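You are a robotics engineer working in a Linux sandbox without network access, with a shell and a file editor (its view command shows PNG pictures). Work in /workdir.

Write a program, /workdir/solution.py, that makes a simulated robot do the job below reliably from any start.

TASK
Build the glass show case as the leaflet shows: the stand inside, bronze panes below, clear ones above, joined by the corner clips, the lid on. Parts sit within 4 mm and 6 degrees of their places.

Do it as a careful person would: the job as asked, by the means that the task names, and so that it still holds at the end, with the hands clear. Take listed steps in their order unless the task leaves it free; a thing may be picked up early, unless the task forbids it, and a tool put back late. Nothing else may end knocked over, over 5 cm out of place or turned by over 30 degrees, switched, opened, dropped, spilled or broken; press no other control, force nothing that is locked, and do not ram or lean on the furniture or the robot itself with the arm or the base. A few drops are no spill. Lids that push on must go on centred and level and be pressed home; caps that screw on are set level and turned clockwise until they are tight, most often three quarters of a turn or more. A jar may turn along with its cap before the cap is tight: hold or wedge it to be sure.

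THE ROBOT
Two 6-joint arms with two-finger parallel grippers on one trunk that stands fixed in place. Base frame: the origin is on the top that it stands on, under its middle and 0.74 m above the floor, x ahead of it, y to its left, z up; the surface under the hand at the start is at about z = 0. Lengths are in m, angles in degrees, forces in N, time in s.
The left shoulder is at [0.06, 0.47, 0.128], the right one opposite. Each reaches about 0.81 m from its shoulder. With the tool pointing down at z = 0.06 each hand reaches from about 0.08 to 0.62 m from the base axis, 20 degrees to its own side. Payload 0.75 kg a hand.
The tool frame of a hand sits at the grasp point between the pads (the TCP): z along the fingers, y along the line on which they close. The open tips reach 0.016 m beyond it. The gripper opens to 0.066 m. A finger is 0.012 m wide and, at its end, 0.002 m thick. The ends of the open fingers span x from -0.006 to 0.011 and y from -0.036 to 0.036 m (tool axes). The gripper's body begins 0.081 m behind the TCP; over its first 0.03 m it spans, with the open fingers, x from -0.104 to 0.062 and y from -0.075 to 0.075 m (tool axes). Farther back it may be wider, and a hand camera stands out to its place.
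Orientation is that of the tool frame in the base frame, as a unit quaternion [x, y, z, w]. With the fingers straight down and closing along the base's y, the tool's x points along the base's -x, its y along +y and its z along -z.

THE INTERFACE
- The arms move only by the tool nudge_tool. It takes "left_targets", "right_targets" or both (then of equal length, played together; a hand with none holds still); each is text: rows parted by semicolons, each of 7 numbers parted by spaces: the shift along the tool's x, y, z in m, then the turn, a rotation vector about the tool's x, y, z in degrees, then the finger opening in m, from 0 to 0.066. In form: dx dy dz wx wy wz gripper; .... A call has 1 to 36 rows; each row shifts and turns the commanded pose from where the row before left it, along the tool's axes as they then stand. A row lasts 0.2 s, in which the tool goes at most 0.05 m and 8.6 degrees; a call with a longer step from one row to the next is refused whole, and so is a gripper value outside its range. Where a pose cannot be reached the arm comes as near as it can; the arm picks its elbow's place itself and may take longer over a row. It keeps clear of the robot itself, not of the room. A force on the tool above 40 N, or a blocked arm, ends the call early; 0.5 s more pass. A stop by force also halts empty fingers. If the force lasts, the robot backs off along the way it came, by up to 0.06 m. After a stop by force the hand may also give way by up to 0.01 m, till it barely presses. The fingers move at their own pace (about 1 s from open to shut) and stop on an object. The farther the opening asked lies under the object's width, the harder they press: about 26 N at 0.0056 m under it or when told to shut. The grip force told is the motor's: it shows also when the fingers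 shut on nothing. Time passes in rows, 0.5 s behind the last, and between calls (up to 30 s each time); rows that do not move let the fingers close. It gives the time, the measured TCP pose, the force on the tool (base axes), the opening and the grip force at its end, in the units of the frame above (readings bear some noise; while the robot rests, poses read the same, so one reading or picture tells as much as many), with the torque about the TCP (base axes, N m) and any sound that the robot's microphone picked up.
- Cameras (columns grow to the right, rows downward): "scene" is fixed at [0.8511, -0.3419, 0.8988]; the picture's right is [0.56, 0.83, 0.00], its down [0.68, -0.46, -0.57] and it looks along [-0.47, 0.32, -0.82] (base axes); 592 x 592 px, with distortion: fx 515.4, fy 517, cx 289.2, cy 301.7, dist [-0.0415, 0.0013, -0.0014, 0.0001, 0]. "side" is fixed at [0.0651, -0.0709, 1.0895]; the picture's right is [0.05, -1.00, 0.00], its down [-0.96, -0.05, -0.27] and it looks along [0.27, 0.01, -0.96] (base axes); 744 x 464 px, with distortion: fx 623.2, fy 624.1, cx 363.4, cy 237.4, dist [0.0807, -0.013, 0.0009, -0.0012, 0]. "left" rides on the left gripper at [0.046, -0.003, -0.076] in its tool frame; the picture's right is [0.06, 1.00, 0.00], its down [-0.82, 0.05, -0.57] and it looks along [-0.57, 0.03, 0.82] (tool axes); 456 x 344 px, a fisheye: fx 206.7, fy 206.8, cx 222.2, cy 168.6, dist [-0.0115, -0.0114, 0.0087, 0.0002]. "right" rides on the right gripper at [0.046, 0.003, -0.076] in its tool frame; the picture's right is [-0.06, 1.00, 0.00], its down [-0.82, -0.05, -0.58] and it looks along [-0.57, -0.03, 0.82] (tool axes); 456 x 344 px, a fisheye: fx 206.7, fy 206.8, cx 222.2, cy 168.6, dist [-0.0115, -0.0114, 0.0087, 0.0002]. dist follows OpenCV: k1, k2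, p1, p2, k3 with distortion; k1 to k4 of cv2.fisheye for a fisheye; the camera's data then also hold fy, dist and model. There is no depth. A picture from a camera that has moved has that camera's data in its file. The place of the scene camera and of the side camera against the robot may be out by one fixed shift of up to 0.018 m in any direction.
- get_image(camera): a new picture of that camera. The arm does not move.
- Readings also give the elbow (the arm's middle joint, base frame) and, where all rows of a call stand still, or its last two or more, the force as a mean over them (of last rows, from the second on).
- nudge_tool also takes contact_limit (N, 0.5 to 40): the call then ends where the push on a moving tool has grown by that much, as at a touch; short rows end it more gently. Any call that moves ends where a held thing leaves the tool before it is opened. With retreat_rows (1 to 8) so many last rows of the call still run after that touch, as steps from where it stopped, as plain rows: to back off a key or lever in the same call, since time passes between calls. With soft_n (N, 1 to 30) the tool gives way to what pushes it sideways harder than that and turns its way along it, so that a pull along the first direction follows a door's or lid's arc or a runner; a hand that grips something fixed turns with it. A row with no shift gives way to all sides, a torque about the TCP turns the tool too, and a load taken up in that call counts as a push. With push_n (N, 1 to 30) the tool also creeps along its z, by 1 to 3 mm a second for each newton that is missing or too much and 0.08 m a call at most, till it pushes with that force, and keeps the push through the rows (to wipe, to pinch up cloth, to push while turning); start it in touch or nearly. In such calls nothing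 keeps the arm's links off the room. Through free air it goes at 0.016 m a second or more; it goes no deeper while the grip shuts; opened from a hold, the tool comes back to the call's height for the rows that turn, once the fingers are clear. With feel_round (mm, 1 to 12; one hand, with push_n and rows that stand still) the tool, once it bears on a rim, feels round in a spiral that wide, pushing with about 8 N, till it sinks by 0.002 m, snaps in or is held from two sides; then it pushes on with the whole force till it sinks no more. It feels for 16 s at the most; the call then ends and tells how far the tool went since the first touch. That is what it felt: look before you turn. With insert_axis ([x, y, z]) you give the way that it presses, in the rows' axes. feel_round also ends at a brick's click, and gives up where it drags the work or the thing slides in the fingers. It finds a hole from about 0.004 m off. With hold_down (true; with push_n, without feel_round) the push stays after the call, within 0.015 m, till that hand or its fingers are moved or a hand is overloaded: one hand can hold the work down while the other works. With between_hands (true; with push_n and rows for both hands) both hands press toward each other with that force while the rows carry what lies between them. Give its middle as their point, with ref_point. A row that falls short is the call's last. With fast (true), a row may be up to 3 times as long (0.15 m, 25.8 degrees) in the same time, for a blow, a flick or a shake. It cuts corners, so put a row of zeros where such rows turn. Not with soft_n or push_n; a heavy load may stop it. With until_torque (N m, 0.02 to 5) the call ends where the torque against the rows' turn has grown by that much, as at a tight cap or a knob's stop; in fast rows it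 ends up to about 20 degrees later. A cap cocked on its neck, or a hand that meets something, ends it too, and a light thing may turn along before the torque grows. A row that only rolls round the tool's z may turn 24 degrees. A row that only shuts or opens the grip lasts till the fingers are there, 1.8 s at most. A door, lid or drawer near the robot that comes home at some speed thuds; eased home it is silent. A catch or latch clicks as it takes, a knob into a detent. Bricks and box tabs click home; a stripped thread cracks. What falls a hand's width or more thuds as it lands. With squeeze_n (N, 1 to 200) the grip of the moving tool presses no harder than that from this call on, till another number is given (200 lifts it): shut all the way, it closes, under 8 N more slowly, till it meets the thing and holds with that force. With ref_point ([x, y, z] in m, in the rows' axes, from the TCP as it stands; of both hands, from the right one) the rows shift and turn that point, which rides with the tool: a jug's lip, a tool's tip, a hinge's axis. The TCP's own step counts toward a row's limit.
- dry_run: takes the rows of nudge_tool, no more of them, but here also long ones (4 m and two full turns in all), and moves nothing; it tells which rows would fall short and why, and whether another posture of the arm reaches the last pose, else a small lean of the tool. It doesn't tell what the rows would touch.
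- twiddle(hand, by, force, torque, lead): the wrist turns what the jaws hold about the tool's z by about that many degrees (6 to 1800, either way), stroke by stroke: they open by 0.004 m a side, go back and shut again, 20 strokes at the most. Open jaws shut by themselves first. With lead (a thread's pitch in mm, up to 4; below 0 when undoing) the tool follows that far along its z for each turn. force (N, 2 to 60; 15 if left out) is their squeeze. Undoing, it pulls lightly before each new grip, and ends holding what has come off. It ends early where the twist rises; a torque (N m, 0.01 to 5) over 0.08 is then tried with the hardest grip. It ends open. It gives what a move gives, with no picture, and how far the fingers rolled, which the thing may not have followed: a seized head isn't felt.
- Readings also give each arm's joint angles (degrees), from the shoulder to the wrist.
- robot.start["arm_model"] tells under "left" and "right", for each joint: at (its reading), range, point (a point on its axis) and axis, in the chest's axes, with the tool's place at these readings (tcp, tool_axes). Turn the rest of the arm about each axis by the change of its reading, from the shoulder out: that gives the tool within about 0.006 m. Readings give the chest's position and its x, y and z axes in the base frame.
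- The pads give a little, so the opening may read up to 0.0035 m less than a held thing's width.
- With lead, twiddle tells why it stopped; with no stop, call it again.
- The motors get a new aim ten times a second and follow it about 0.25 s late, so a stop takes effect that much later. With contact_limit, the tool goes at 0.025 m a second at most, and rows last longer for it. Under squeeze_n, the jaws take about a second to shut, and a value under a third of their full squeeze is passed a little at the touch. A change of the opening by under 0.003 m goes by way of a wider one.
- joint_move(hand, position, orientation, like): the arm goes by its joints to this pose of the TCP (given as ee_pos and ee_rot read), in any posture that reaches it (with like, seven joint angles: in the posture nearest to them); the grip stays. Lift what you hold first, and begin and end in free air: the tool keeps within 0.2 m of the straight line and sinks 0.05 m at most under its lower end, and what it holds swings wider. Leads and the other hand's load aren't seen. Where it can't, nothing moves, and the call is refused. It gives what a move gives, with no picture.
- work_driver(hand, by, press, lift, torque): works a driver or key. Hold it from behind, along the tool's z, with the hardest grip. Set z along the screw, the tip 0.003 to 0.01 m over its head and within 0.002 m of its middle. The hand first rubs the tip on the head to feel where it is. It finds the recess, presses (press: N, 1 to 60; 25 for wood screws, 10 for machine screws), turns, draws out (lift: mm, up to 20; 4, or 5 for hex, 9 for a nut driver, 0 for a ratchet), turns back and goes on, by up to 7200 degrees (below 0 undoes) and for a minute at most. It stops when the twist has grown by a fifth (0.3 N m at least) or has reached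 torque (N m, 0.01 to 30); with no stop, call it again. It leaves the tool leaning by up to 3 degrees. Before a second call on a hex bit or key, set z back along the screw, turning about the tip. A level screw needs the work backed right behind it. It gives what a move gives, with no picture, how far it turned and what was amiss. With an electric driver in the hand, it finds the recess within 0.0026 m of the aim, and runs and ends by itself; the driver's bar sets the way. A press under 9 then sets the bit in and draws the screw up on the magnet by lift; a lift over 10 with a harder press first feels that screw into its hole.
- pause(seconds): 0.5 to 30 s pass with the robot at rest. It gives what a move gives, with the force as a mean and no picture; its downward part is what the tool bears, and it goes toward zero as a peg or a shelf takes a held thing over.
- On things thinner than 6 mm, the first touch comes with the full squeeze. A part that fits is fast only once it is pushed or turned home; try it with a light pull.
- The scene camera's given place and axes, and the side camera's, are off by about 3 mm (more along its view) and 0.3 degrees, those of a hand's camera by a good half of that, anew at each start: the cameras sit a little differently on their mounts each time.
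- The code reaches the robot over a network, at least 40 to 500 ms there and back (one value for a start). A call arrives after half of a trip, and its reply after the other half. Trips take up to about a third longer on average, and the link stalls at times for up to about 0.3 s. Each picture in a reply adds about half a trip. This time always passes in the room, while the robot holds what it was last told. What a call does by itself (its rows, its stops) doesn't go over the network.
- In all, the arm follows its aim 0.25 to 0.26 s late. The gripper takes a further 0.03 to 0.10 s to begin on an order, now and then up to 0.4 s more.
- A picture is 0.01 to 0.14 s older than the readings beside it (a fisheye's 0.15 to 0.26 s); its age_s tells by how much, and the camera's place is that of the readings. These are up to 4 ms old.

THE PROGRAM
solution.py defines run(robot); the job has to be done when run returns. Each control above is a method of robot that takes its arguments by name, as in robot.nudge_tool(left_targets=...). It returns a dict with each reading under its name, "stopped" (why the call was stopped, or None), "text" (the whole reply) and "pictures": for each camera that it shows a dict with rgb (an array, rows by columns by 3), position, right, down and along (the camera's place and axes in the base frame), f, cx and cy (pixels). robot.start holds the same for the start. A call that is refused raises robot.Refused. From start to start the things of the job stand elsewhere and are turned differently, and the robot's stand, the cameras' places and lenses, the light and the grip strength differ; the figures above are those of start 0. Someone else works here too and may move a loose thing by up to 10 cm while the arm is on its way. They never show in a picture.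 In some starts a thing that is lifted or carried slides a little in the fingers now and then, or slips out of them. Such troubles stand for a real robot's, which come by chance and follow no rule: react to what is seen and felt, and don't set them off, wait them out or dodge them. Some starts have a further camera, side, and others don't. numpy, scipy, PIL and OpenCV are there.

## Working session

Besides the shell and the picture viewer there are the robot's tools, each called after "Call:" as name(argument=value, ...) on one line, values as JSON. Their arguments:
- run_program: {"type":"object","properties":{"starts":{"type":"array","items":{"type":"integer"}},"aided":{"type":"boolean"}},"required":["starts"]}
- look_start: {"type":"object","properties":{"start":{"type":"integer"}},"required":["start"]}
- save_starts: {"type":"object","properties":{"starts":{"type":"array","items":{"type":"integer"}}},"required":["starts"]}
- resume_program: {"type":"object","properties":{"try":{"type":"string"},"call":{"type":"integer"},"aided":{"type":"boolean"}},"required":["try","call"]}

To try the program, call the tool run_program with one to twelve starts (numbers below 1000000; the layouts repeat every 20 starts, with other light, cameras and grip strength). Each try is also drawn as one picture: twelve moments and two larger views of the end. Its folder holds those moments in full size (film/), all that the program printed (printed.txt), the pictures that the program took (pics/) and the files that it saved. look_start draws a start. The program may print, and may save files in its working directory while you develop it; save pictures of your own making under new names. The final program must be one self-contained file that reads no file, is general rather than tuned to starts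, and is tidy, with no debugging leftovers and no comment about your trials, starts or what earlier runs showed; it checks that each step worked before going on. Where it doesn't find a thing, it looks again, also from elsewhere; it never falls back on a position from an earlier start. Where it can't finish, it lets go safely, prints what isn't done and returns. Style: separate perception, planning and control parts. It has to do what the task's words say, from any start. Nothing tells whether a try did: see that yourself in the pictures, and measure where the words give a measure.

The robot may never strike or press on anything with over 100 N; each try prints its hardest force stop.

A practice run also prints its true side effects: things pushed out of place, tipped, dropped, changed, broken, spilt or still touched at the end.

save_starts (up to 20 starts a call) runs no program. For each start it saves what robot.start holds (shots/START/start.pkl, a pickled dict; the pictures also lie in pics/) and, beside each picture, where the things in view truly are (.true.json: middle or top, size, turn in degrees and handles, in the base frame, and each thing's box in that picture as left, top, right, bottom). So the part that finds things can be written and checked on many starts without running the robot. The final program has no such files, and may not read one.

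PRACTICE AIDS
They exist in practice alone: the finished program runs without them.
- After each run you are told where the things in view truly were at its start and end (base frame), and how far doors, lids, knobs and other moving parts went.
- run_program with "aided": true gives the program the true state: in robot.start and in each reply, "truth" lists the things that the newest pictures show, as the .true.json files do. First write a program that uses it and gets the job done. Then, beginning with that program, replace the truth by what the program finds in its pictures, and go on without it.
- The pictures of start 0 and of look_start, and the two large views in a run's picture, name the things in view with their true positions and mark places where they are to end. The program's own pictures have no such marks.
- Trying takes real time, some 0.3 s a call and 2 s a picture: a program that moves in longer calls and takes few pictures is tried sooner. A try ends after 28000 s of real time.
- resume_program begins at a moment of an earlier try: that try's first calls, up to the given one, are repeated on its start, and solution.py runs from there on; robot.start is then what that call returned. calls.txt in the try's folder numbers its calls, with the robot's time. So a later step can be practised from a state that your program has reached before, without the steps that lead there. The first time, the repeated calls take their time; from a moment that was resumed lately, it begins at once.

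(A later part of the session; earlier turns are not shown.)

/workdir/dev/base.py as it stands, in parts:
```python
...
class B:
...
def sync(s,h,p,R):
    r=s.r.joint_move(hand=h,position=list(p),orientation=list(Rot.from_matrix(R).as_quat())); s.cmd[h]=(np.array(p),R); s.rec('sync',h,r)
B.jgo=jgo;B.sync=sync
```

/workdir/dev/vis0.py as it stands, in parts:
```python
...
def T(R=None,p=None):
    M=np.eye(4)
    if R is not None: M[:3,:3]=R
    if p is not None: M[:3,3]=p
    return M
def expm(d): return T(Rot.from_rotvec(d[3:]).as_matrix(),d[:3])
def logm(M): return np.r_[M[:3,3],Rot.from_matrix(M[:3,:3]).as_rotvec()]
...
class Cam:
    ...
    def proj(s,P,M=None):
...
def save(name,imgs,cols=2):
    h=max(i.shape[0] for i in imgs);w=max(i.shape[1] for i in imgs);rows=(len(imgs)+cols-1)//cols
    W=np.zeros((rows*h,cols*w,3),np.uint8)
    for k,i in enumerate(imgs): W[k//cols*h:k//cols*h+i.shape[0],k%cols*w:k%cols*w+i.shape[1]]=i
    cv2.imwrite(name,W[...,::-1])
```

Call:
run_program(starts=[0,9,5], aided=true)

```text
start 0: the program ran to its end; ended at 216 s after 118 calls; force stops 0; side effects: none; picture: runs/006_start0/film.png
truly, at the start (base frame, m): display stand middle [0.546, 0.351, 0.019], turned 83.0 degrees; case lid middle [0.364, -0.406, 0.037], turned -104.0 degrees; bronze pane middle [0.31, 0.175, 0.07], turned -90.0 degrees; clear pane middle [0.31, -0.175, 0.07], turned -90.0 degrees; corner clip middle [0.347, 0.368, 0.031], turned 16.0 degrees; bronze pane middle [0.352, 0.175, 0.07], turned -90.0 degrees; clear pane middle [0.352, -0.175, 0.07], turned -90.0 degrees; corner clip middle [0.307, 0.288, 0.031], turned 73.0 degrees; bronze pane middle [0.394, 0.175, 0.07], turned -90.0 degrees; clear pane middle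 [0.394, -0.175, 0.07], turned -90.0 degrees; corner clip middle [0.425, 0.382, 0.031], turned 103.0 degrees; bronze pane middle [0.436, 0.175, 0.07], turned -90.0 degrees; clear pane middle [0.436, -0.175, 0.07], turned -90.0 degrees; corner clip middle [0.389, 0.308, 0.031], turned -12.0 degrees; case plinth middle [0.305, 0.0, 0.029], turned -90.0 degrees; show case job board middle [0.335, 0.0, 0.016], turned -90.0 degrees
truly, at the end (base frame, m): display stand middle [0.546, 0.351, 0.019], turned 83.0 degrees; case lid middle [0.364, -0.406, 0.037], turned -104.0 degrees; bronze pane middle [0.31, 0.175, 0.07], turned -90.0 degrees; clear pane middle [0.31, -0.175, 0.07], turned -90.0 degrees; corner clip middle [0.347, 0.368, 0.031], turned 16.0 degrees; bronze pane middle [0.352, 0.175, 0.07], turned -90.0 degrees; clear pane middle [0.352, -0.175, 0.07], turned -90.0 degrees; corner clip middle [0.307, 0.288, 0.031], turned 73.0 degrees; bronze pane middle [0.394, 0.175, 0.07], turned -90.0 degrees; clear pane middle [0.394, -0.175, 0.07], turned -90.0 degrees; corner clip middle [0.425, 0.382, 0.031], turned 103.0 degrees; bronze pane middle [0.436, 0.175, 0.07], turned -90.0 degrees; clear pane middle [0.436, -0.175, 0.07], turned -90.0 degrees; corner clip middle [0.389, 0.308, 0.031], turned -12.0 degrees; show case leaflet middle [0.61, -0.33, 0.133], turned -90.0 degrees

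start 9: the program ran to its end; ended at 205 s after 102 calls; force stops 0; side effects: none; picture: runs/006_start9/film.png
truly, at the start (base frame, m): display stand middle [0.387, 0.254, 0.049], turned 132.0 degrees; case lid middle [0.298, -0.485, 0.034], turned 1.0 degrees; bronze pane middle [0.26, 0.125, 0.07], turned -90.0 degrees; clear pane middle [0.26, -0.225, 0.07], turned -90.0 degrees; corner clip middle [0.242, 0.396, 0.016], turned 174.0 degrees; bronze pane middle [0.302, 0.125, 0.07], turned -90.0 degrees; clear pane middle [0.302, -0.225, 0.07], turned -90.0 degrees; corner clip middle [0.196, 0.269, 0.031], turned 113.0 degrees; bronze pane middle [0.344, 0.125, 0.07], turned -90.0 degrees; clear pane middle [0.344, -0.225, 0.07], turned -90.0 degrees; corner clip middle [0.303, 0.39, 0.016], turned -145.0 degrees; bronze pane middle [0.386, 0.125, 0.07], turned -90.0 degrees; clear pane middle [0.386, -0.225, 0.07], turned -90.0 degrees; corner clip middle [0.316, 0.264, 0.031], turned -144.0 degrees; case plinth middle [0.255, -0.05, 0.029], turned -90.0 degrees; show case job board middle [0.285, -0.05, 0.016], turned -90.0 degrees
truly, at the end (base frame, m): display stand middle [0.387, 0.254, 0.049], turned 132.0 degrees; case lid middle [0.298, -0.485, 0.034], turned 1.0 degrees; bronze pane middle [0.26, 0.125, 0.07], turned -90.0 degrees; clear pane middle [0.26, -0.225, 0.07], turned -90.0 degrees; corner clip middle [0.242, 0.396, 0.016], turned 174.0 degrees; bronze pane middle [0.302, 0.125, 0.07], turned -90.0 degrees; clear pane middle [0.302, -0.225, 0.07], turned -90.0 degrees; corner clip middle [0.196, 0.269, 0.031], turned 113.0 degrees; bronze pane middle [0.344, 0.125, 0.07], turned -90.0 degrees; clear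 pane middle [0.344, -0.225, 0.07], turned -90.0 degrees; corner clip middle [0.303, 0.39, 0.016], turned -145.0 degrees; bronze pane middle [0.386, 0.125, 0.07], turned -90.0 degrees; clear pane middle [0.386, -0.225, 0.07], turned -90.0 degrees; corner clip middle [0.316, 0.264, 0.031], turned -144.0 degrees; show case leaflet middle [0.56, -0.38, 0.133], turned -90.0 degrees; case plinth middle [0.255, -0.05, 0.029], turned -90.0 degrees

start 5: the program ran to its end; ended at 196 s after 101 calls; force stops 0; side effects: none; picture: runs/006_start5/film.png
truly, at the start (base frame, m): display stand middle [0.463, 0.333, 0.049], turned 15.0 degrees; case lid middle [0.327, -0.413, 0.037], turned 145.0 degrees; bronze pane middle [0.31, 0.125, 0.07], turned -90.0 degrees; clear pane middle [0.31, -0.225, 0.07], turned -90.0 degrees; corner clip middle [0.242, 0.296, 0.031], turned -111.0 degrees; bronze pane middle [0.352, 0.125, 0.07], turned -90.0 degrees; clear pane middle [0.352, -0.225, 0.07], turned -90.0 degrees; corner clip middle [0.223, 0.229, 0.031], turned -81.0 degrees; bronze pane middle [0.394, 0.125, 0.07], turned -90.0 degrees; clear pane middle [0.394, -0.225, 0.07], turned -90.0 degrees; corner clip middle [0.329, 0.372, 0.031], turned -167.0 degrees; bronze pane middle [0.436, 0.125, 0.07], turned -90.0 degrees; clear pane middle [0.436, -0.225, 0.07], turned -90.0 degrees; corner clip middle [0.376, 0.266, 0.031], turned 75.0 degrees; case plinth middle [0.305, -0.05, 0.029], turned -90.0 degrees; show case job board middle [0.335, -0.05, 0.016], turned -90.0 degrees
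truly, at the end (base frame, m): display stand middle [0.463, 0.333, 0.049], turned 15.0 degrees; case lid middle [0.327, -0.413, 0.037], turned 145.0 degrees; bronze pane middle [0.31, 0.125, 0.07], turned -90.0 degrees; clear pane middle [0.31, -0.225, 0.07], turned -90.0 degrees; corner clip middle [0.242, 0.296, 0.031], turned -111.0 degrees; bronze pane middle [0.352, 0.125, 0.07], turned -90.0 degrees; clear pane middle [0.352, -0.225, 0.07], turned -90.0 degrees; corner clip middle [0.223, 0.229, 0.031], turned -81.0 degrees; bronze pane middle [0.394, 0.125, 0.07], turned -90.0 degrees; clear pane middle [0.394, -0.225, 0.07], turned -90.0 degrees; corner clip middle [0.329, 0.372, 0.031], turned -167.0 degrees; bronze pane middle [0.436, 0.125, 0.07], turned -90.0 degrees; clear pane middle [0.436, -0.225, 0.07], turned -90.0 degrees; corner clip middle [0.376, 0.266, 0.031], turned 75.0 degrees; show case leaflet middle [0.61, -0.38, 0.133], turned -90.0 degrees; case plinth middle [0.305, -0.05, 0.029], turned -90.0 degrees
```

```bash
ls /workdir/runs
```

```text
002_start0
003_start0
004_start0
005_start0
006_start0
006_start5
006_start9
```

```bash
cd /workdir; cat > dev/t.py <<'EOF'
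exec(open('dev/vis0.py').read())
d=pickle.load(open('runs/006_start0/log.pkl','rb'))
F=[p for p in d['pics'] if p['tag']=='finger']
print([p['read']['left_width'] for p in F])
def g(im):
    im=cv2.resize((255*(im/255)**.55).astype(np.uint8),None,fx=1.33,fy=1.33,interpolation=cv2.INTER_CUBIC)
    for x in range(0,456,50): 
        for y in range(0,344,50): cv2.circle(im,(int(x*1.33),int(y*1.33)),1,(255,0,0),-1)
    return im
O=[p for p in d['pics'] if p['tag']=='other']
save('v/a.png',[g(p['p']['rgb']) for p in F[:6]+O[:3]],3)
EOF
python3 dev/t.py
```

```text
[0.0661, 0.0451, 0.0252, 0.011, 0.006, 0.0001, 0.0661]
```

View /workdir/v/a.png

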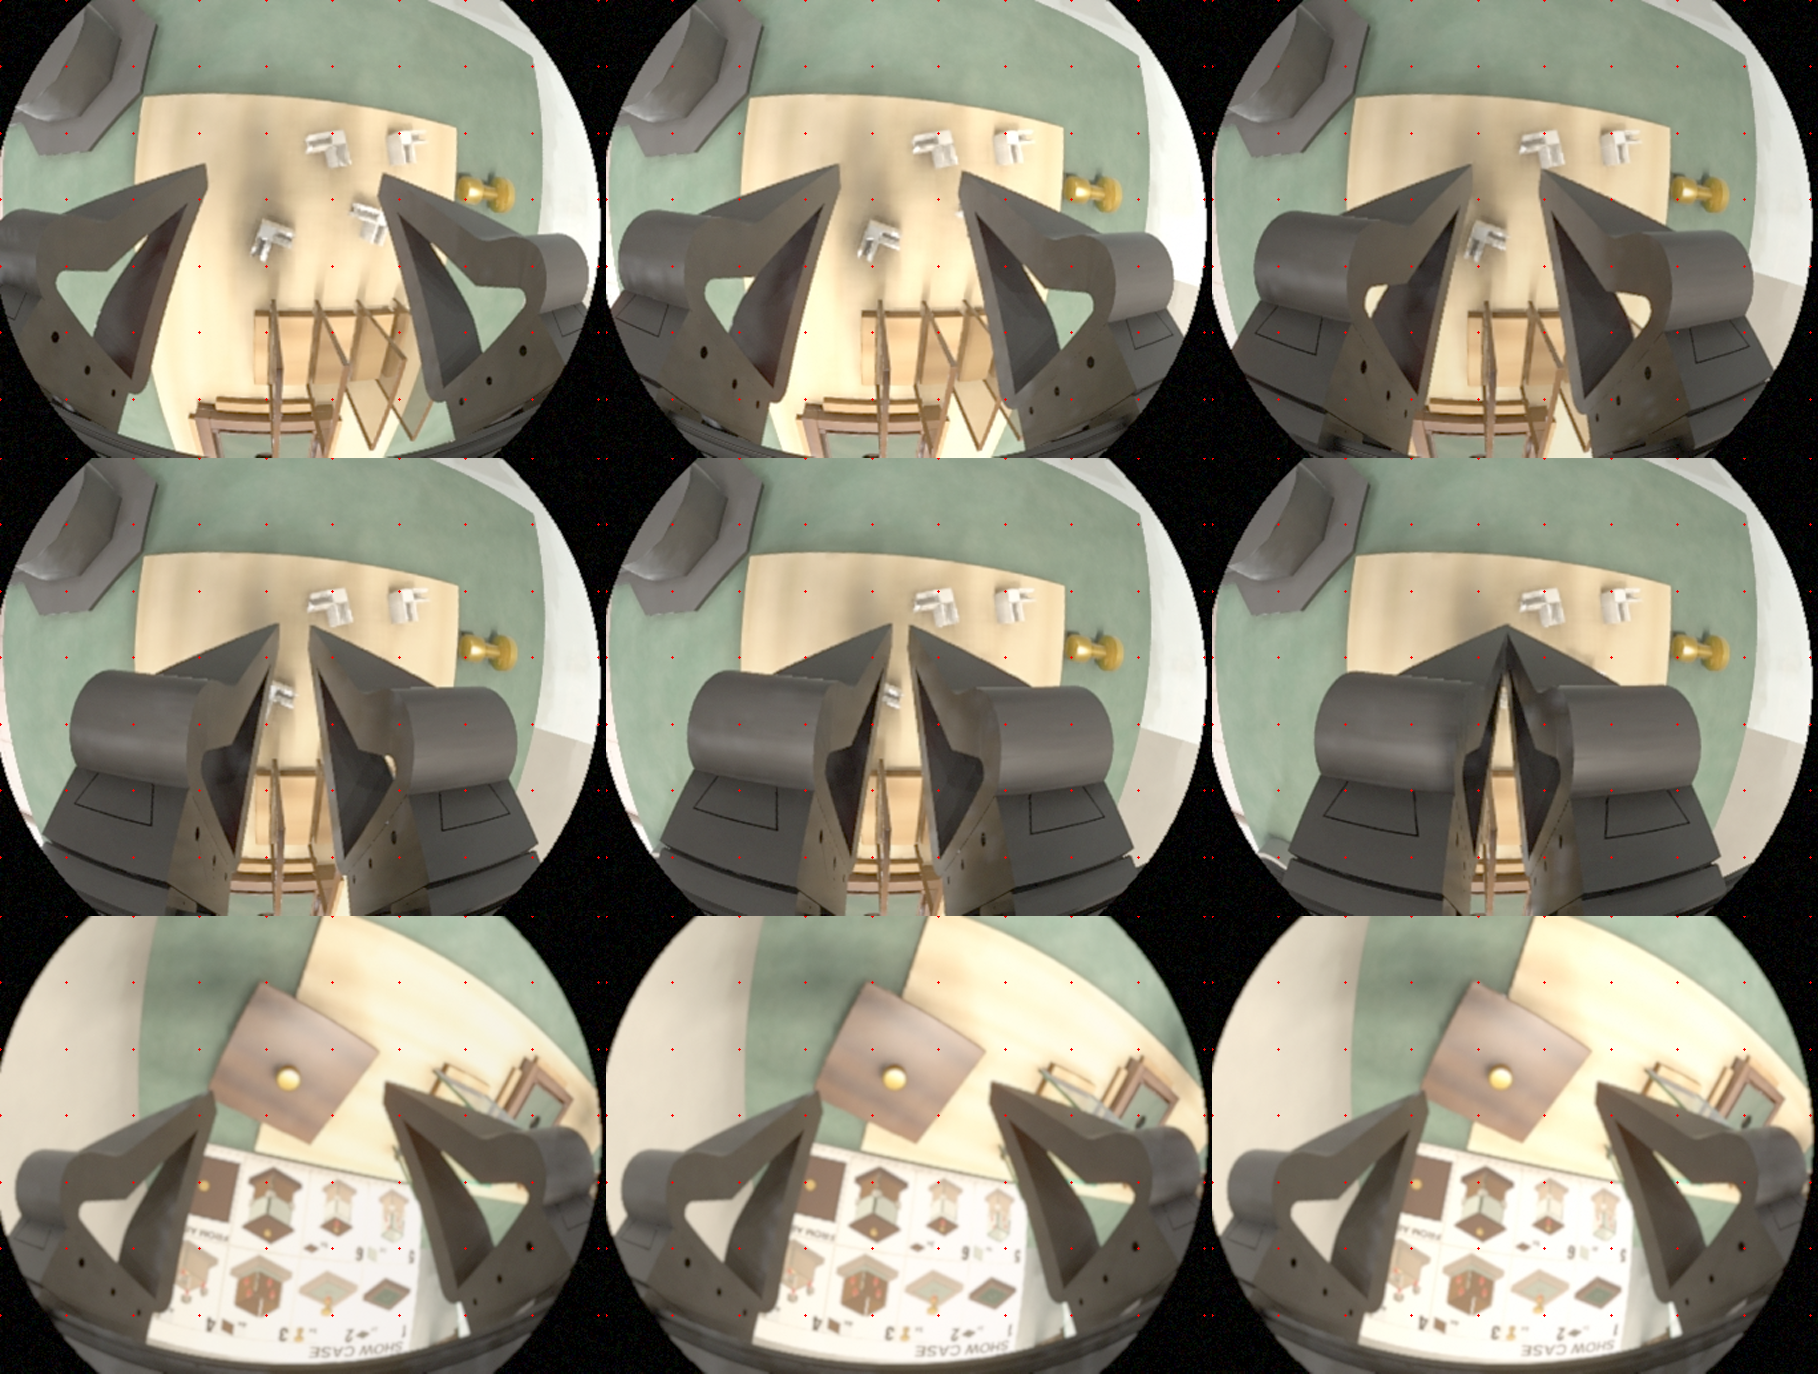

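```bash
cd /workdir; cat > dev/t.py <<'EOF'
exec(open('dev/vis0.py').read())
from scipy.optimize import least_squares
np.set_printoptions(precision=4,suppress=True)
d=pickle.load(open('runs/006_start0/log.pkl','rb'))
F=[p for p in d['pics'] if p['tag']=='finger']
def tool(r,h): return T(Rot.from_quat(r[h+'_ee_rot']).as_matrix(),r[h+'_ee_pos'])
for h in('left','right'):
  Ms=[logm(np.linalg.inv(tool(p['read'],h))@Cam(p['p']).T) for p in d['pics'] if p['cam']==h and p['tag']=='cal']
  print(h,np.mean(Ms,0),np.std(Ms,0)); print(expm(np.mean(Ms,0)))
  if h=='left': M=expm(np.mean(Ms,0))
c=Cam(F[0]['p']);W=[0.0661, 0.0451, 0.0252, 0.011, 0.006, 0.0001]
def tri(name,obs):
    def res(x): return np.concatenate([c.proj(np.array([x[0],s*(x[1]+W[k]/2),x[2]]),M)-(np.array(uv)-[606*(k%3),458*(k//3)])/1.33 for k,s,uv in obs])
    r=least_squares(res,[0,0,0]);print(name,r.x,np.abs(r.fun).max().round(1))
tri('tip top',[(0,-1,(205,166)),(0,1,(381,174)),(1,-1,(838,166)),(1,1,(961,172)),(3,-1,(278,624)),(3,1,(310,625))])
tri('tip bot',[(0,-1,(207,187)),(0,1,(379,195)),(1,-1,(839,187)),(1,1,(959,193))])
tri('inner bottom',[(0,-1,(143,388)),(0,1,(430,400)),(1,-1,(783,397)),(1,1,(1010,408))])
tri('cyl outer top',[(1,-1,(640,213)),(2,-1,(1282,212)),(3,-1,(98,671)),(3,1,(492,689)),(2,1,(1735,232)),(5,-1,(1342,673))])
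tri('cyl inner top',[(0,-1,(50,213)),(1,-1,(705,213)),(0,1,(540,236)),(1,1,(1100,236))])
tri('cyl outer bottom',[(1,-1,(620,290)),(2,-1,(1258,302)),(3,-1,(80,768)),(3,1,(508,785)),(5,-1,(1325,772))])
tri('base outer',[(2,-1,(1232,357)),(3,-1,(42,843)),(4,-1,(662,850)),(5,-1,(1290,858)),(3,1,(537,850))])
EOF
python3 dev/t.py
```

```text
left [ 0.0467 -0.0027 -0.0763 -0.4898 -0.4614  1.4572] [0.0003 0.0004 0.0002 0.0011 0.0014 0.0009]
[[ 0.0621 -0.8166 -0.5738  0.0467]
 [ 0.9981  0.0512  0.0351 -0.0027]
 [ 0.0008 -0.5749  0.8182 -0.0763]
 [ 0.      0.      0.      1.    ]]
right [ 0.0465  0.0028 -0.0764 -0.4695 -0.4973  1.5729] [0.0003 0.0002 0.0001 0.0018 0.0011 0.0007]
[[-0.0581 -0.8168 -0.574   0.0465]
 [ 0.9983 -0.0477 -0.0332  0.0028]
 [-0.0002 -0.575   0.8182 -0.0764]
 [ 0.      0.      0.      1.    ]]
tip top [0.006  0.0007 0.0184] 2.3
tip bot [-0.0038  0.0017  0.0192] 1.4
inner bottom [-0.0283  0.0089 -0.0554] 3.2
cyl outer top [ 0.0278  0.024  -0.049 ] 3.1
cyl inner top [ 0.0298  0.0038 -0.0523] 3.6
cyl outer bottom [ 0.0212  0.0231 -0.0615] 3.5
base outer [ 0.0198  0.0245 -0.0723] 5.8
```

```bash
cd /workdir; cat > src/10_geometry.py <<'EOF'
"""Builds the glass show case: stand, bronze panes, corner clips, clear panes, lid.

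All planning is done in the case frame: its origin lies on the table under the plinth's middle,
its x runs along the racks, its y toward the bronze rack, its z up.
"""
import itertools

import cv2
import numpy as np
from scipy.spatial import ConvexHull
from scipy.spatial.transform import Rotation

# ======================================================================================
# Geometry
# ======================================================================================

MM = 1e-3
DEG = np.pi / 180
EX, EY, EZ = np.eye(3)


def rot(axis, angle):
    """Rotation matrix about a unit axis."""
    x, y, z = axis
    cross = np.array([[0, -z, y], [z, 0, -x], [-y, x, 0]], float)
    return np.eye(3) + np.sin(angle) * cross + (1 - np.cos(angle)) * cross @ cross


def frame(rotation=None, position=None):
    pose = np.eye(4)
    if rotation is not None:
        pose[:3, :3] = rotation
    if position is not None:
        pose[:3, 3] = position
    return pose


def shift(x, y, z):
    return frame(None, (x, y, z))


def turn(axis, angle):
    return frame(rot(axis, angle))


def inverse(pose):
    return frame(pose[:3, :3].T, -pose[:3, :3].T @ pose[:3, 3])


def motion(step):
    """Pose from a shift and a rotation vector."""
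    angle = np.sqrt(step[3:] @ step[3:])
    return frame(rot(step[3:] / angle, angle) if angle > 1e-12 else None, step[:3])


def motion_of(pose):
    return np.r_[pose[:3, 3], Rotation.from_matrix(pose[:3, :3]).as_rotvec()]


def apply(pose, points):
    return np.asarray(points) @ pose[:3, :3].T + pose[:3, 3]


def nudged(pose, step):
    """The pose shifted and turned about its own origin, along the outer frame's axes."""
    return frame(motion(step)[:3, :3] @ pose[:3, :3], pose[:3, 3] + step[:3])


def offset(pose, goal):
    """The step by which nudged() takes a pose to a goal."""
    return np.r_[goal[:3, 3] - pose[:3, 3], Rotation.from_matrix(goal[:3, :3] @ pose[:3, :3].T).as_rotvec()]


def unit(vectors):
    vectors = np.asarray(vectors, float)
    return vectors / (np.linalg.norm(vectors, axis=-1, keepdims=True) + 1e-12)


def corners(*spans):
    return np.array(list(itertools.product(*spans)), float)


class Solid:
    """A convex body, kept as its corner points and its bounding planes."""

    def __init__(self, points, planes=None):
        self.points = np.asarray(points, float)
        self.planes = np.unique(ConvexHull(self.points).equations.round(7), axis=0) if planes is None else planes

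    def at(self, pose):
        normals = self.planes[:, :3] @ pose[:3, :3].T
        return Solid(apply(pose, self.points), np.c_[normals, self.planes[:, 3] - normals @ pose[:3, 3]])

    def distance(self, points):
        """A lower bound of the points' distances from the body; below zero inside it."""
        return (points @ self.planes[:, :3].T + self.planes[:, 3]).max(-1)

    def hides(self, eye, points, grown=0.0):
        """Which lines of sight from the eye pass through the body before they reach their points."""
        start = self.planes[:, :3] @ eye + self.planes[:, 3] - grown
        rate = (points - eye) @ self.planes[:, :3].T
        rate = np.where(np.abs(rate) < 1e-12, 1e-12, rate)
        hit = -start / rate
        enter = np.where(rate < 0, hit, 0).max(-1)
        leave = np.where(rate > 0, hit, 1).min(-1)
        return np.maximum(enter, 0) < np.minimum(leave, 1)


def box(xs, ys, zs):
    return Solid(corners(xs, ys, zs))


def ring(radius, height, count=12):
    angles = np.arange(count) * 2 * np.pi / count
    return np.c_[radius * np.cos(angles), radius * np.sin(angles), np.full(count, height)]


def cylinder(radius, low, high):
    return Solid(np.r_[ring(radius, low), ring(radius, high)])


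EOF
cat > src/30_tracker.py <<'EOF'
# ======================================================================================
# Perception: pictures, and fitting edge models to them
# ======================================================================================

class View:
    """One picture, with its lens, the camera's pose in the case frame and what blocks its sight."""

    def __init__(self, picture):
        self.rgb = np.asarray(picture["rgb"])[..., :3].astype(np.float32)
        self.smooth = cv2.GaussianBlur(self.rgb, (0, 0), 0.6)
        self.focal = np.array([picture["f"], picture.get("fy", picture["f"])], float)
        self.centre = np.array([picture["cx"], picture["cy"]], float)
        self.dist = np.r_[np.asarray(picture.get("dist", []), float), np.zeros(5)]
        self.fisheye = picture.get("model") == "fisheye"
        left, _, right = np.linalg.svd(np.array([picture["right"], picture["down"], picture["along"]], float).T)
        self.read_pose = frame(left @ right, picture["position"])
        self.pose = self.read_pose
        self.blockers = []

    def project(self, points, pose=None):
        pose = self.pose if pose is None else pose
        local = (points - pose[:3, 3]) @ pose[:3, :3]
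        k = self.dist
        if self.fisheye:
            radius = np.hypot(local[..., 0], local[..., 1]) + 1e-12
            angle = np.arctan2(radius, local[..., 2])
            a2 = np.minimum(angle ** 2, 1.5)
            bent = angle * (1 + a2 * (k[0] + a2 * (k[1] + a2 * (k[2] + a2 * k[3]))))
            flat = local[..., :2] * (bent / radius)[..., None]
        else:
            x, y = np.moveaxis(local[..., :2] / np.maximum(local[..., 2:], 1e-3), -1, 0)
            r2 = np.minimum(x * x + y * y, 1.5)
            gain = 1 + r2 * (k[0] + r2 * (k[1] + r2 * k[4]))
            flat = np.stack([x * gain + 2 * k[2] * x * y + k[3] * (r2 + 2 * x * x),
                             y * gain + 2 * k[3] * x * y + k[2] * (r2 + 2 * y * y)], -1)
        return flat * self.focal + self.centre

    def rays(self, pixels):
        """Unit lines of sight through pixels, in the case frame."""
        flat = (np.asarray(pixels, float) - self.centre) / self.focal
        bent = np.linalg.norm(flat, axis=-1) + 1e-12
        k, true = self.dist, bent
        for _ in range(5):
            a2 = np.minimum(true ** 2, 1.5)
            higher = k[2] + a2 * k[3] if self.fisheye else k[4]
            true = bent / (1 + a2 * (k[0] + a2 * (k[1] + a2 * higher)))
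        angle = true if self.fisheye else np.arctan(true)
        local = np.concatenate([flat * (np.sin(angle) / bent)[..., None], np.cos(angle)[..., None]], -1)
        return local @ self.pose[:3, :3].T

    def inside(self, pixels, margin=4):
        height, width = self.rgb.shape[:2]
        good = ((pixels >= margin) & (pixels <= np.array([width, height]) - 1 - margin)).all(-1)
        if self.fisheye:
            good &= np.linalg.norm(pixels - self.centre, axis=-1) < 0.49 * width - margin
        return good

    def sees(self, points, solids=(), pose=None):
        """Which points are in the picture and hidden neither by the robot nor by the solids."""
        pose = self.pose if pose is None else pose
        eye = pose[:3, 3]
        good = self.inside(self.project(points, pose))
        moved = pose @ inverse(self.pose)
        for solid, grown in [(s.at(moved), 0.0) for s in self.blockers] + [(s, -0.35 * MM) for s in solids]:
            if good.any():
                good[good] = ~solid.hides(eye, points[good], grown)
        return good

    def colours(self, pixels, image=None):
        image = self.smooth if image is None else image
        flat = np.asarray(pixels, np.float32).reshape(-1, 2)
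        count = len(flat)
        grid = np.zeros((count // 1000 + 1, 1000, 2), np.float32)
        grid.reshape(-1, 2)[:count] = flat
        values = cv2.remap(image, grid, None, cv2.INTER_LINEAR, borderMode=cv2.BORDER_REPLICATE)
        return values.reshape(-1, *image.shape[2:])[:count].reshape(*np.shape(pixels)[:-1], *image.shape[2:])


class Marks:
    """Points on a shape's edges, each with the change of colour expected on crossing it outward."""

    FIELDS = ("points", "tangents", "outward", "contrast", "weights")

    def __init__(self, points, tangents, outward, contrast, weights):
        self.points = np.asarray(points, float).reshape(-1, 3)
        count = len(self.points)
        self.tangents, self.outward, self.contrast = (
            np.broadcast_to(np.asarray(v, float), (count, 3)) for v in (tangents, outward, contrast))
        self.weights = np.broadcast_to(np.asarray(weights, float), count)

    def __getitem__(self, chosen):
        return Marks(*(getattr(self, name)[chosen] for name in self.FIELDS))

    @staticmethod
    def join(parts):
        return Marks(*(np.concatenate([getattr(part, name) for part in parts]) for name in Marks.FIELDS))


def line_marks(start, end, outward, contrast, eye, weight=1.0):
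    """Marks along a straight edge, evenly spread as the eye sees them."""
    start, end = np.asarray(start, float), np.asarray(end, float)
    steps = np.linspace(0, 1, 17)[:, None]
    sight = unit(start + steps * (end - start) - eye)
    swept = np.r_[0, np.cumsum(np.linalg.norm(np.diff(sight, axis=0), axis=1))]
    count = int(swept[-1] / 0.018)
    where = np.interp((np.arange(count) + 0.5) / max(count, 1) * swept[-1], swept, steps[:, 0])
    return Marks(start + where[:, None] * (end - start), unit(end - start), outward, contrast, weight)


def circle_marks(radius, height, contrast, eye, weight=1.0):
    count = int(np.clip(2 * np.pi * radius / np.linalg.norm(eye - height * EZ) / 0.016, 8, 60))
    points = ring(radius, height, count)
    outward = unit(points * (1, 1, 0))
    return Marks(points, np.cross(EZ, outward), outward, contrast, weight)


class Probe:
    """The edges found in a picture across one shape's marks."""

    PEAKS = 4

    def __init__(self, view, camera, shape, pose, solids, reach):
        self.view = view
        marks = shape.marks(apply(inverse(pose), camera[:3, 3]))
        marks = marks[view.sees(apply(pose, marks.points), solids, camera)]
        self.points, self.weights = marks.points, marks.weights
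        self.pixels, along, out = (view.project(apply(pose, marks.points + 0.1 * MM * step), camera)
                                   for step in (0, marks.tangents, marks.outward))
        along = unit(along - self.pixels)
        normals = along[:, ::-1] * (1, -1)
        self.normals = normals * np.where(((out - self.pixels) * normals).sum(1) < 0, -1, 1)[:, None]
        self.offsets, self.strengths = self.find_edges(along, marks.contrast, reach)

    def find_edges(self, along, contrast, reach):
        steps = np.arange(-reach - 2, reach + 3)
        line = self.pixels[:, None] + steps[:, None] * self.normals[:, None]
        profile = sum(self.view.colours(line + side * along[:, None]) for side in (-1.3, 0, 1.3)) / 3
        slope = (profile[:, 2:] - profile[:, :-2]) / 2
        light = profile.mean(-1)
        light = (light[:, 2:] + light[:, :-2]) / 2 + 30
        signed = np.einsum("nsc,nc->ns", slope, contrast)
        response = np.where(contrast.any(1)[:, None], signed, np.sqrt((slope ** 2).mean(-1)))
        response = response * self.view.inside(line[:, 1:-1], 2)
        before, middle, after = response[:, :-2], response[:, 1:-1], response[:, 2:]
        level = np.where((middle > before) & (middle >= after) & (middle > 0), middle / light[:, 1:-1], 0)
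        places = steps[2:-2] + (before - after) / np.minimum(before - 2 * middle + after, -1e-6) / 2
        best = np.argsort(-level, axis=1)[:, :self.PEAKS + reach // 8]
        level = np.take_along_axis(level, best, 1)
        return np.clip(np.take_along_axis(places, best, 1), -99, 99), level ** 2 / (level ** 2 + 0.045 ** 2)

    def travel(self, camera, pose):
        """How far the marks move across their edges when camera and shape take these poses."""
        return ((self.view.project(apply(pose, self.points), camera) - self.pixels) * self.normals).sum(1)


class Fit:
    """Finds the parameters x (a priori standard normal) for which shapes lie on the edges in pictures.

    layout(x) lists (view, camera pose, shape, shape's pose); solids(x) lists what may hide marks.
    """

    CLUTTER = 0.15
    TRUST = 0.3

    def __init__(self, layout, size, solids, reaches=(8, 3), tries=1500, start=None):
        self.x = np.zeros(size) if start is None else np.array(start, float)
        for index, reach in enumerate(reaches):
            hiders = solids(self.x)
            self.probes = [Probe(*item, hiders, reach) for item in layout(self.x)]
            self.offsets, self.strengths, self.weights = (
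                np.concatenate([getattr(probe, name) for probe in self.probes])
                for name in ("offsets", "strengths", "weights"))
            self.slopes = np.stack([
                np.concatenate([probe.travel(camera, pose) for probe, (_, camera, _, pose)
                                in zip(self.probes, layout(self.x + step))]) / 0.01
                for step in 0.01 * np.eye(size)], 1)
            widths = [w for w in (8.0, 4.0, 2.5) if w < reach / 3] + [1.5, 1.1, 0.8, 0.7, 0.7]
            seeds = self.seeds(tries, reach, widths[0]) if index == 0 and tries else np.zeros((1, size))
            step = self.climb(seeds, widths)
            self.misses = self.offsets - (self.slopes @ step)[:, None]
            self.x = self.x + step
        self.covariance = np.linalg.inv(self.information + np.eye(size))

    def seeds(self, tries, reach, width):
        """The most promising of many steps drawn from the prior."""
        grid = np.arange(-reach - 4, reach + 5)
        table = (self.strengths[..., None] * np.exp(-0.5 * ((self.offsets[..., None] - grid) / width) ** 2)).sum(1)
        table = (self.weights[:, None] * np.log(self.CLUTTER + np.minimum(table, 1))).astype(np.float32)
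        random = np.random.default_rng(0)
        steps = random.normal(size=(tries, len(self.x))) * random.uniform(0.3, 1.4, (tries, 1))
        steps[0] = 0
        some = slice(None, None, len(table) // 400 + 1)
        cells = np.clip(np.rint(steps @ self.slopes[some].T).astype(int) - grid[0], 0, len(grid) - 1)
        scores = table[some][np.arange(cells.shape[1]), cells].sum(1)
        return steps[np.r_[0, np.argsort(-scores)[:11]]]

    def climb(self, steps, widths):
        """Improves each step while narrowing what counts as a hit; gives the best one."""
        for width in np.repeat(widths, 2):
            misses = self.offsets - (steps @ self.slopes.T)[..., None]
            hits = self.strengths * np.exp(-0.5 * (misses / width) ** 2)
            total = hits.sum(-1)
            scores = self.TRUST * np.log(self.CLUTTER + np.minimum(total, 1)) @ self.weights
            scores -= 0.5 * ((self.x + steps) ** 2).sum(1)
            share = self.TRUST * self.weights / (self.CLUTTER + total) / width ** 2
            information = (self.slopes.T * (share * total)[:, None]) @ self.slopes
            pull = (share * (hits * misses).sum(-1)) @ self.slopes - self.x - steps
            steps = steps + np.linalg.solve(information + np.eye(len(self.x)), pull[..., None])[..., 0]
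        best = scores.argmax()
        self.information, self.score = information[best], scores[best]
        return steps[best]

    def support(self, chosen=None):
        """The share of the chosen probes' marks that lie on an edge, and the number of these marks."""
        ends = np.cumsum([len(probe.points) for probe in self.probes])
        owner = np.searchsorted(ends, np.arange(ends[-1]), side="right")
        taken = self.weights * (1 if chosen is None else np.isin(owner, chosen))
        hit = (self.strengths * np.exp(-0.5 * (self.misses / 0.9) ** 2)).max(1, initial=0)
        return (taken @ hit) / (taken.sum() + 1e-9), taken.sum()


EOF
cat > src/20_shapes.py <<'EOF'
ANY = np.zeros(3)
BRIGHTER = np.full(3, 1 / 3)
GREENER = np.array([-1.5, 1.5, 0])
def finger_solids(width):
    blade = [(x, y, 17.5) for x in (-7, 7.5) for y in (-0.7, 3.5)] + [(17, 1, -50), (17, 25, -50), (-31, 7, -56), (-31, 25, -56), (-12,0,-5)]
    root = [(x, y, z) for x, z in ((24, -43), (31, -48), (31, -57), (22, -81), (-31, -81), (-31, -53)) for y in (2.5, 26)]
    return [Solid((np.array(p) * MM + (0, width / 2, 0)) * (1, side, 1)) for p in (blade, root) for side in (1, -1)]
PALM = box((-.104,.036),(-.075,.075),(-.111,-.079))
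EOF
cat > dev/lib.py <<'EOF'
import glob,pickle,time,sys
for f in sorted(glob.glob('/workdir/src/*.py')): exec(compile(open(f).read(),f,'exec'))
np.set_printoptions(precision=2,suppress=True,linewidth=170)
def save(name,imgs,cols=2):
    h=max(i.shape[0] for i in imgs);w=max(i.shape[1] for i in imgs);rows=(len(imgs)+cols-1)//cols
    W=np.zeros((rows*h,cols*w,3),np.uint8)
    for k,i in enumerate(imgs): W[k//cols*h:k//cols*h+i.shape[0],k%cols*w:k%cols*w+i.shape[1]]=i
    cv2.imwrite(name,W[...,::-1])
def show(view,fit=None,scale=2,gamma=.7,crop=None,pts=None):
    img=cv2.resize((255*(view.rgb/255)**gamma).astype(np.uint8),None,fx=scale,fy=scale,interpolation=cv2.INTER_CUBIC)
    def dot(u,col):
        u=(u+.5)*scale-.5
        if np.abs(u).max()<5000: cv2.circle(img,(int(u[0]*16),int(u[1]*16)),14 if scale>1.5 else 9,col,-1,cv2.LINE_AA,4)
    if fit is not None:
        k=0
        for p in fit.probes:
            n=len(p.points)
            if p.view is view:
                mv=(fit.offsets-fit.misses)[k:k+n,0]; hit=(fit.strengths*np.exp(-.5*(fit.misses/.9)**2))[k:k+n].max(1,initial=0)
                for u,h in zip(p.pixels+mv[:,None]*p.normals,hit): dot(u,(0,80,255) if h>.4 else (255,0,0))
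            k+=n
    if pts is not None:
        for u in view.project(pts): dot(u,(255,0,255))
    if crop is not None:
        x0,y0,x1,y1=[int(c*scale) for c in crop]; img=img[max(y0,0):y1,max(x0,0):x1]
    return img
def tool_of(r,h): return frame(Rotation.from_quat(r[h+'_ee_rot']).as_matrix(),r[h+'_ee_pos'])
EOF
cat > dev/t.py <<'EOF'
exec(open('dev/lib.py').read())
class Board:
    solids=[box((-.082,.082),(-.082,.082),(.015,.043))]
    def marks(s,eye):
        m=[]
        for k in range(4):
            R=rot(EZ,k*np.pi/2);n=R@EX
            far=eye@n<.082
            m.append(line_marks(R@(.082,-.082,.043),R@(.082,.082,.043),n,BRIGHTER if far else ANY,eye,1 if far else .3))
            m.append(line_marks(R@(.0525,-.0525,.043),R@(.0525,.0525,.043),n,-GREENER,eye,.3))
        c=[(.195,-.42),(.195,.42),(-.135,.42),(-.135,-.42)]
        for k in range(4):
            n=rot(EZ,k*np.pi/2)@EX;a=np.r_[c[k],.015]
            if (eye-a)@n<0: m.append(line_marks(a,np.r_[c[(k+1)%4],.015],n,[-1,0,0],eye))
        return Marks.join(m)
out={}
for st,c in((0,[.305,0,0]),(9,[.255,-.05,0]),(5,[.305,-.05,0])):
  d=pickle.load(open(f'runs/006_start{st}/log.pkl','rb'));ims=[];out[st]=[]
  for p in d['pics']:
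    if p['tag']!='cal': continue
    h=p['cam'];v=View(p['p']);B=inverse(shift(*c));v.pose=B@v.read_pose
    v.blockers=[s.at(B@tool_of(p['read'],h)) for s in finger_solids(.066)+[PALM]]
    S=np.r_[[8*MM]*3,[2.5*DEG]*3];b=Board();t=time.time()
    f=Fit(lambda x:[(v,v.pose@motion(x*S),b,np.eye(4))],6,lambda x:b.solids,(30,8,3),3000)
    print(st,h,(f.x*S)[:3]*1e3,(f.x*S)[3:]/DEG,'%.2f %d'%f.support(),np.sqrt(np.diag(f.covariance))*S/np.r_[[MM]*3,[DEG]*3],'%.2f'%(time.time()-t)) if st==0 and len(ims)%3==0 else 0
    ims.append(show(v,f,1)); out[st].append((p,v.pose@motion(f.x*S),f.support(),f.information/np.outer(S,S)))
  if st==0: save('v/a.png',ims[::3],4)
  print(st,np.array([o[2][0] for o in out[st]]))
pickle.dump(out,open('dev/cal.pkl','wb'))
EOF
python3 dev/t.py
```

```text
0 left [-2.87  1.69  2.87] [-1.45  3.72  0.87] 0.88 173 [2.18 2.13 1.18 0.33 0.22 0.16] 0.11
0 left [ 4.97  2.56 -0.28] [ 3.6  -0.49 -3.06] 0.88 173 [1.01 1.08 0.35 0.19 0.14 0.11] 0.08
0 left [-4.52 -0.46  2.89] [-1.78  2.5   1.61] 0.81 196 [1.38 1.52 0.76 0.27 0.22 0.13] 0.08
0 left [-0.57  8.06  0.68] [ 2.8   4.53 -1.75] 0.79 234 [2.06 1.15 0.66 0.15 0.29 0.1 ] 0.09
0 left [4.75 3.94 0.34] [ 3.89  2.3  -2.16] 0.90 187 [2.97 2.01 0.87 0.28 0.35 0.2 ] 0.07
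0 left [-1.68 -0.31  2.14] [-1.64  3.39  1.14] 0.80 132 [3.77 2.14 1.57 0.25 0.41 0.23] 0.06
0 left [-0.1  -8.83  8.77] [-3.12 -0.16 -1.6 ] 0.80 219 [1.38 0.86 0.52 0.16 0.24 0.1 ] 0.09
0 left [ 8.98  5.09 -4.48] [ 4.33  0.74 -0.75] 0.85 252 [1.01 1.51 0.93 0.24 0.1  0.09] 0.10
0 right [-2.92  3.74  2.65] [1.48 1.75 1.75] 0.52 211 [0.84 0.85 0.59 0.15 0.22 0.09] 0.08
0 right [ 2.53 -0.22 -2.5 ] [-2.04 -0.31  0.4 ] 0.81 210 [1.38 0.97 0.61 0.15 0.2  0.17] 0.08
0 right [ 2.77  0.22 -1.01] [-1.58  0.36  0.55] 0.70 215 [1.09 1.07 0.49 0.16 0.21 0.08] 0.09
0 right [-4.45 -4.81 -3.96] [0.71 1.42 1.5 ] 0.74 226 [1.16 1.31 0.89 0.19 0.21 0.09] 0.08
0 right [ 0.62  0.46 -0.85] [-1.34 -1.26 -0.28] 0.79 195 [1.83 0.92 0.91 0.11 0.23 0.19] 0.08
0 right [-5.15 -0.48 -5.84] [1.65 0.74 0.95] 0.62 272 [1.15 0.68 0.37 0.11 0.19 0.11] 0.09
0 right [ 1.58  2.55 -1.9 ] [-0.52 -1.78 -1.03] 0.82 171 [3.06 1.99 1.27 0.23 0.31 0.3 ] 0.07
0 [0.88 0.88 0.89 0.88 0.87 0.78 0.81 0.83 0.77 0.79 0.76 0.71 0.9  0.81 0.85 0.8  0.72 0.86 0.8  0.75 0.7  0.85 0.79 0.8  0.52 0.85 0.8  0.81 0.62 0.66 0.7  0.69 0.78
 0.74 0.69 0.8  0.79 0.69 0.74 0.62 0.74 0.83 0.82 0.81]
9 [0.76 0.87 0.74 0.7  0.8  0.83 0.68 0.65 0.79 0.66 0.78 0.73 0.84 0.8  0.77 0.81 0.72 0.51 0.78 0.79 0.79 0.72 0.63 0.66 0.84 0.81 0.86 0.8  0.71 0.79 0.83 0.78 0.74
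 0.83 0.68 0.8  0.66 0.72 0.69 0.71 0.64 0.85 0.74 0.84]
5 [0.67 0.76 0.88 0.78 0.87 0.75 0.71 0.72 0.59 0.81 0.7  0.76 0.69 0.64 0.57 0.81 0.58 0.76 0.88 0.59 0.69 0.74 0.79 0.8  0.71 0.78 0.8  0.77 0.64 0.8  0.8  0.71 0.64
 0.78 0.78 0.66 0.72 0.82 0.7  0.8  0.69 0.79 0.76 0.79]
```

View /workdir/v/a.png

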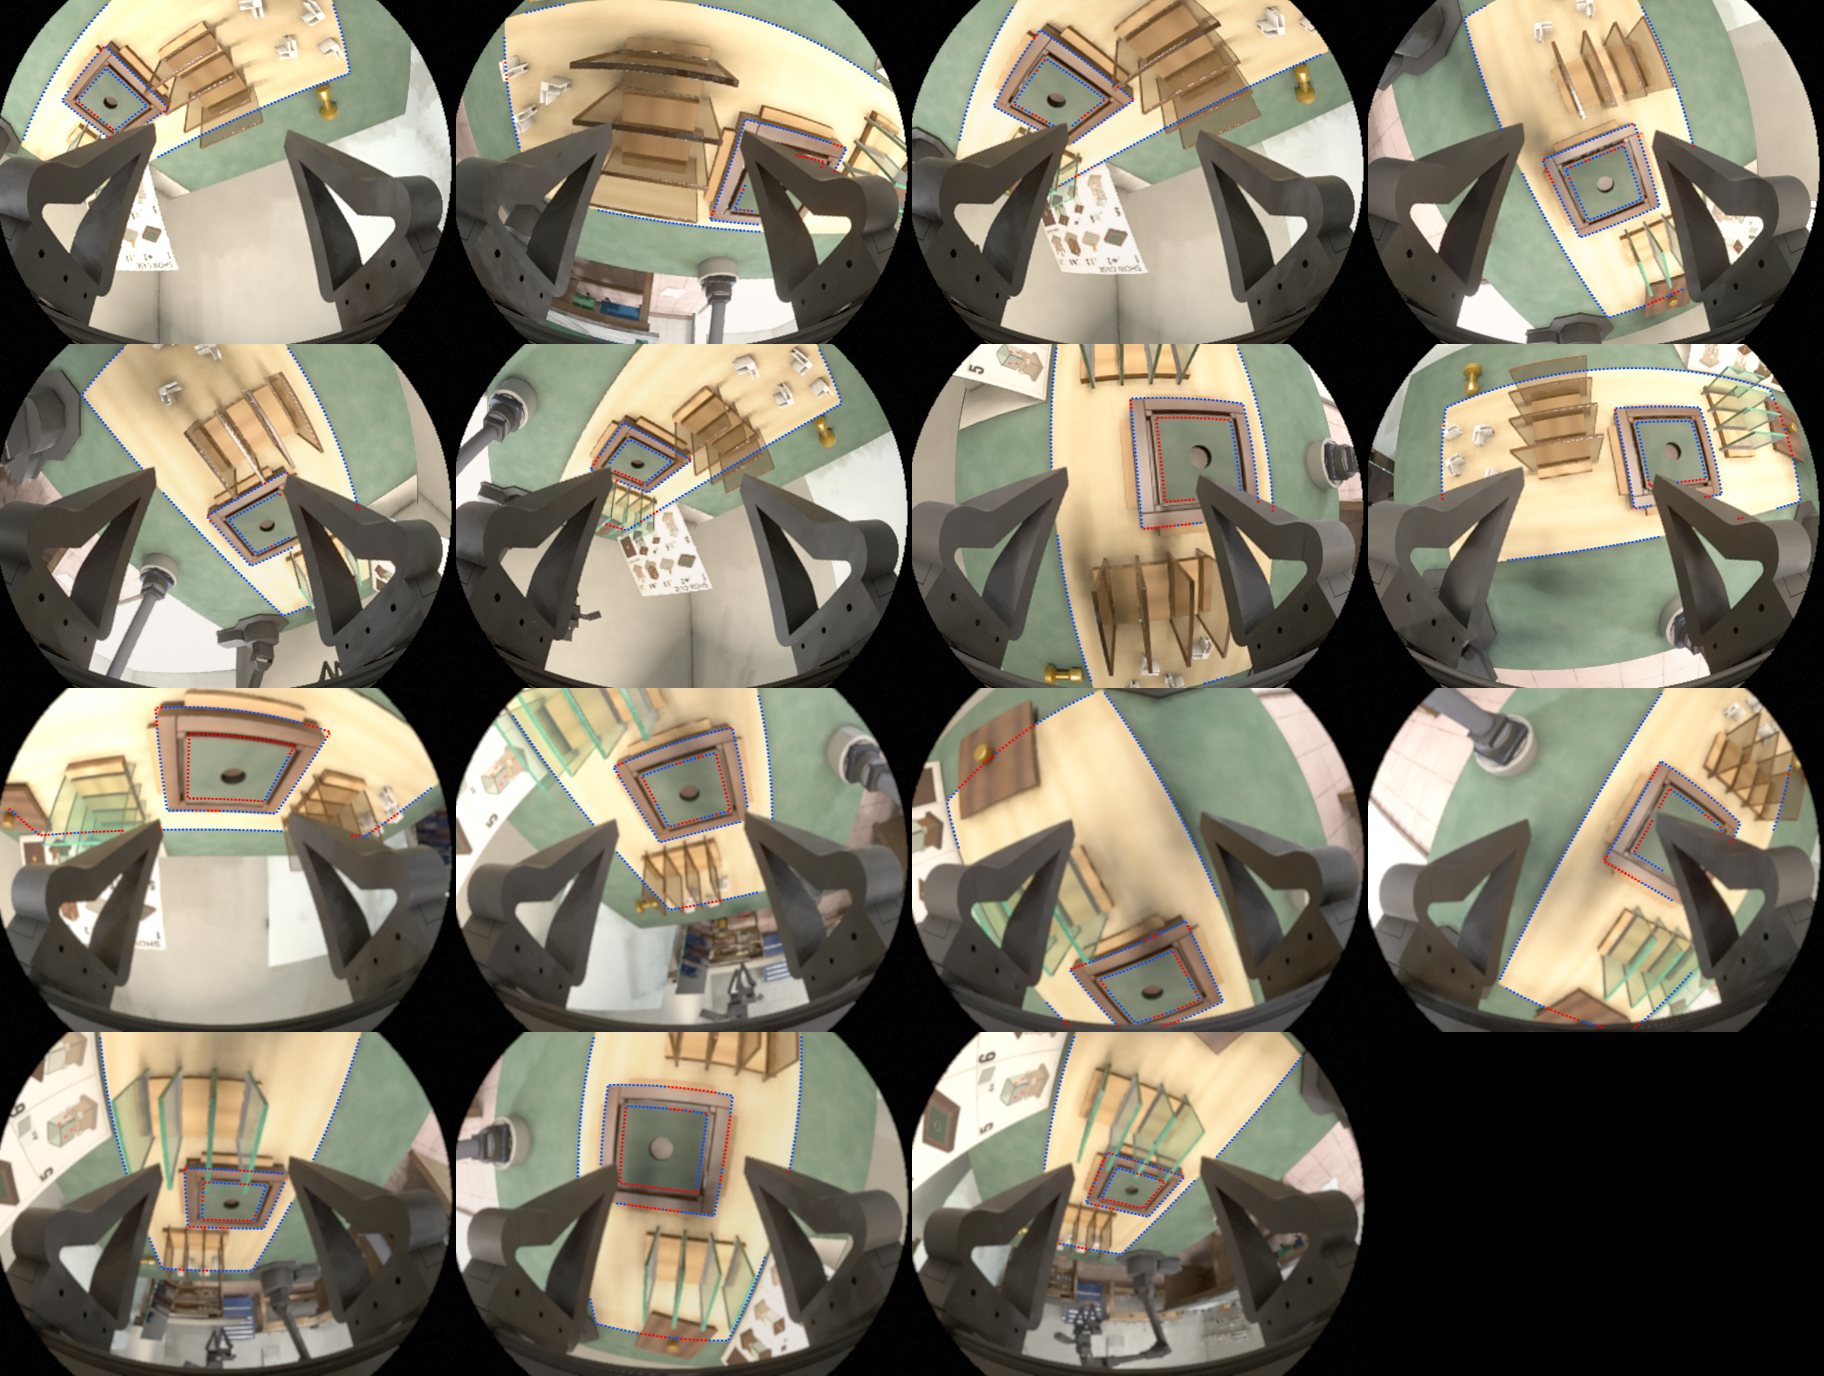

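```bash
cd /workdir; cat > dev/t2.py <<'EOF'
exec(open('dev/lib.py').read())
out=pickle.load(open('dev/cal.pkl','rb'))
V=[]
for st in out:
  for p,P,sup,info in out[st]:
    if sup[0]<.7: continue
    v=View(p['p']);v.pose=P;h=p['cam'];tool=P@inverse(v.read_pose)@tool_of(p['read'],h)
    v.blockers=[s.at(tool) for s in finger_solids(.066)+[PALM]];V.append(v)
def mosaic(x0,x1,y0,y1,z,res,maxd=.3):
    X,Y=np.meshgrid(np.arange(x0,x1,res),np.arange(y0,y1,res));P=np.stack([X,Y,0*X+z],-1).reshape(-1,3);acc=0;W=1e-9
    for v in V:
        dd=P-v.pose[:3,3];d=np.linalg.norm(dd,axis=1);c=-dd[:,2]/d
        if d.min()>maxd: continue
        ok=v.sees(P);col=v.colours(v.project(P),v.rgb)
        w=ok*(c**4/d**4);acc=acc+col*w[:,None];W=W+w
    im=(acc/W[:,None]).reshape(*X.shape,3);im=(255*(im/255)**.7).astype(np.uint8).copy()
    for x in np.arange(np.ceil(x0*100),x1*100): cv2.line(im,(int((x/100-x0)/res+.5),0),(int((x/100-x0)/res+.5),8),(255,0,0));cv2.putText(im,'%d'%(x*10),(int((x/100-x0)/res)-10,20),0,.35,(255,0,0)) if x%2==0 else 0
    for y in np.arange(np.ceil(y0*100),y1*100): cv2.line(im,(0,int((y/100-y0)/res+.5)),(8,int((y/100-y0)/res+.5)),(255,0,0));cv2.putText(im,'%d'%(y*10),(10,int((y/100-y0)/res)+4),0,.35,(255,0,0)) if y%2==0 else 0
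    return im
a=mosaic(-.11,.11,-.11,.11,.043,.0004); b=mosaic(-.11,.11,-.11,.11,.025,.0004); c=mosaic(-.04,.18,.07,.29,.031,.0004)
save('v/a.png',[cv2.resize(i,None,fx=1.2,fy=1.2) for i in (a,b,c)],3)
EOF
time python3 dev/t2.py
```

```text
real	1m47.055s
user	3m8.960s
sys	0m11.708s
```

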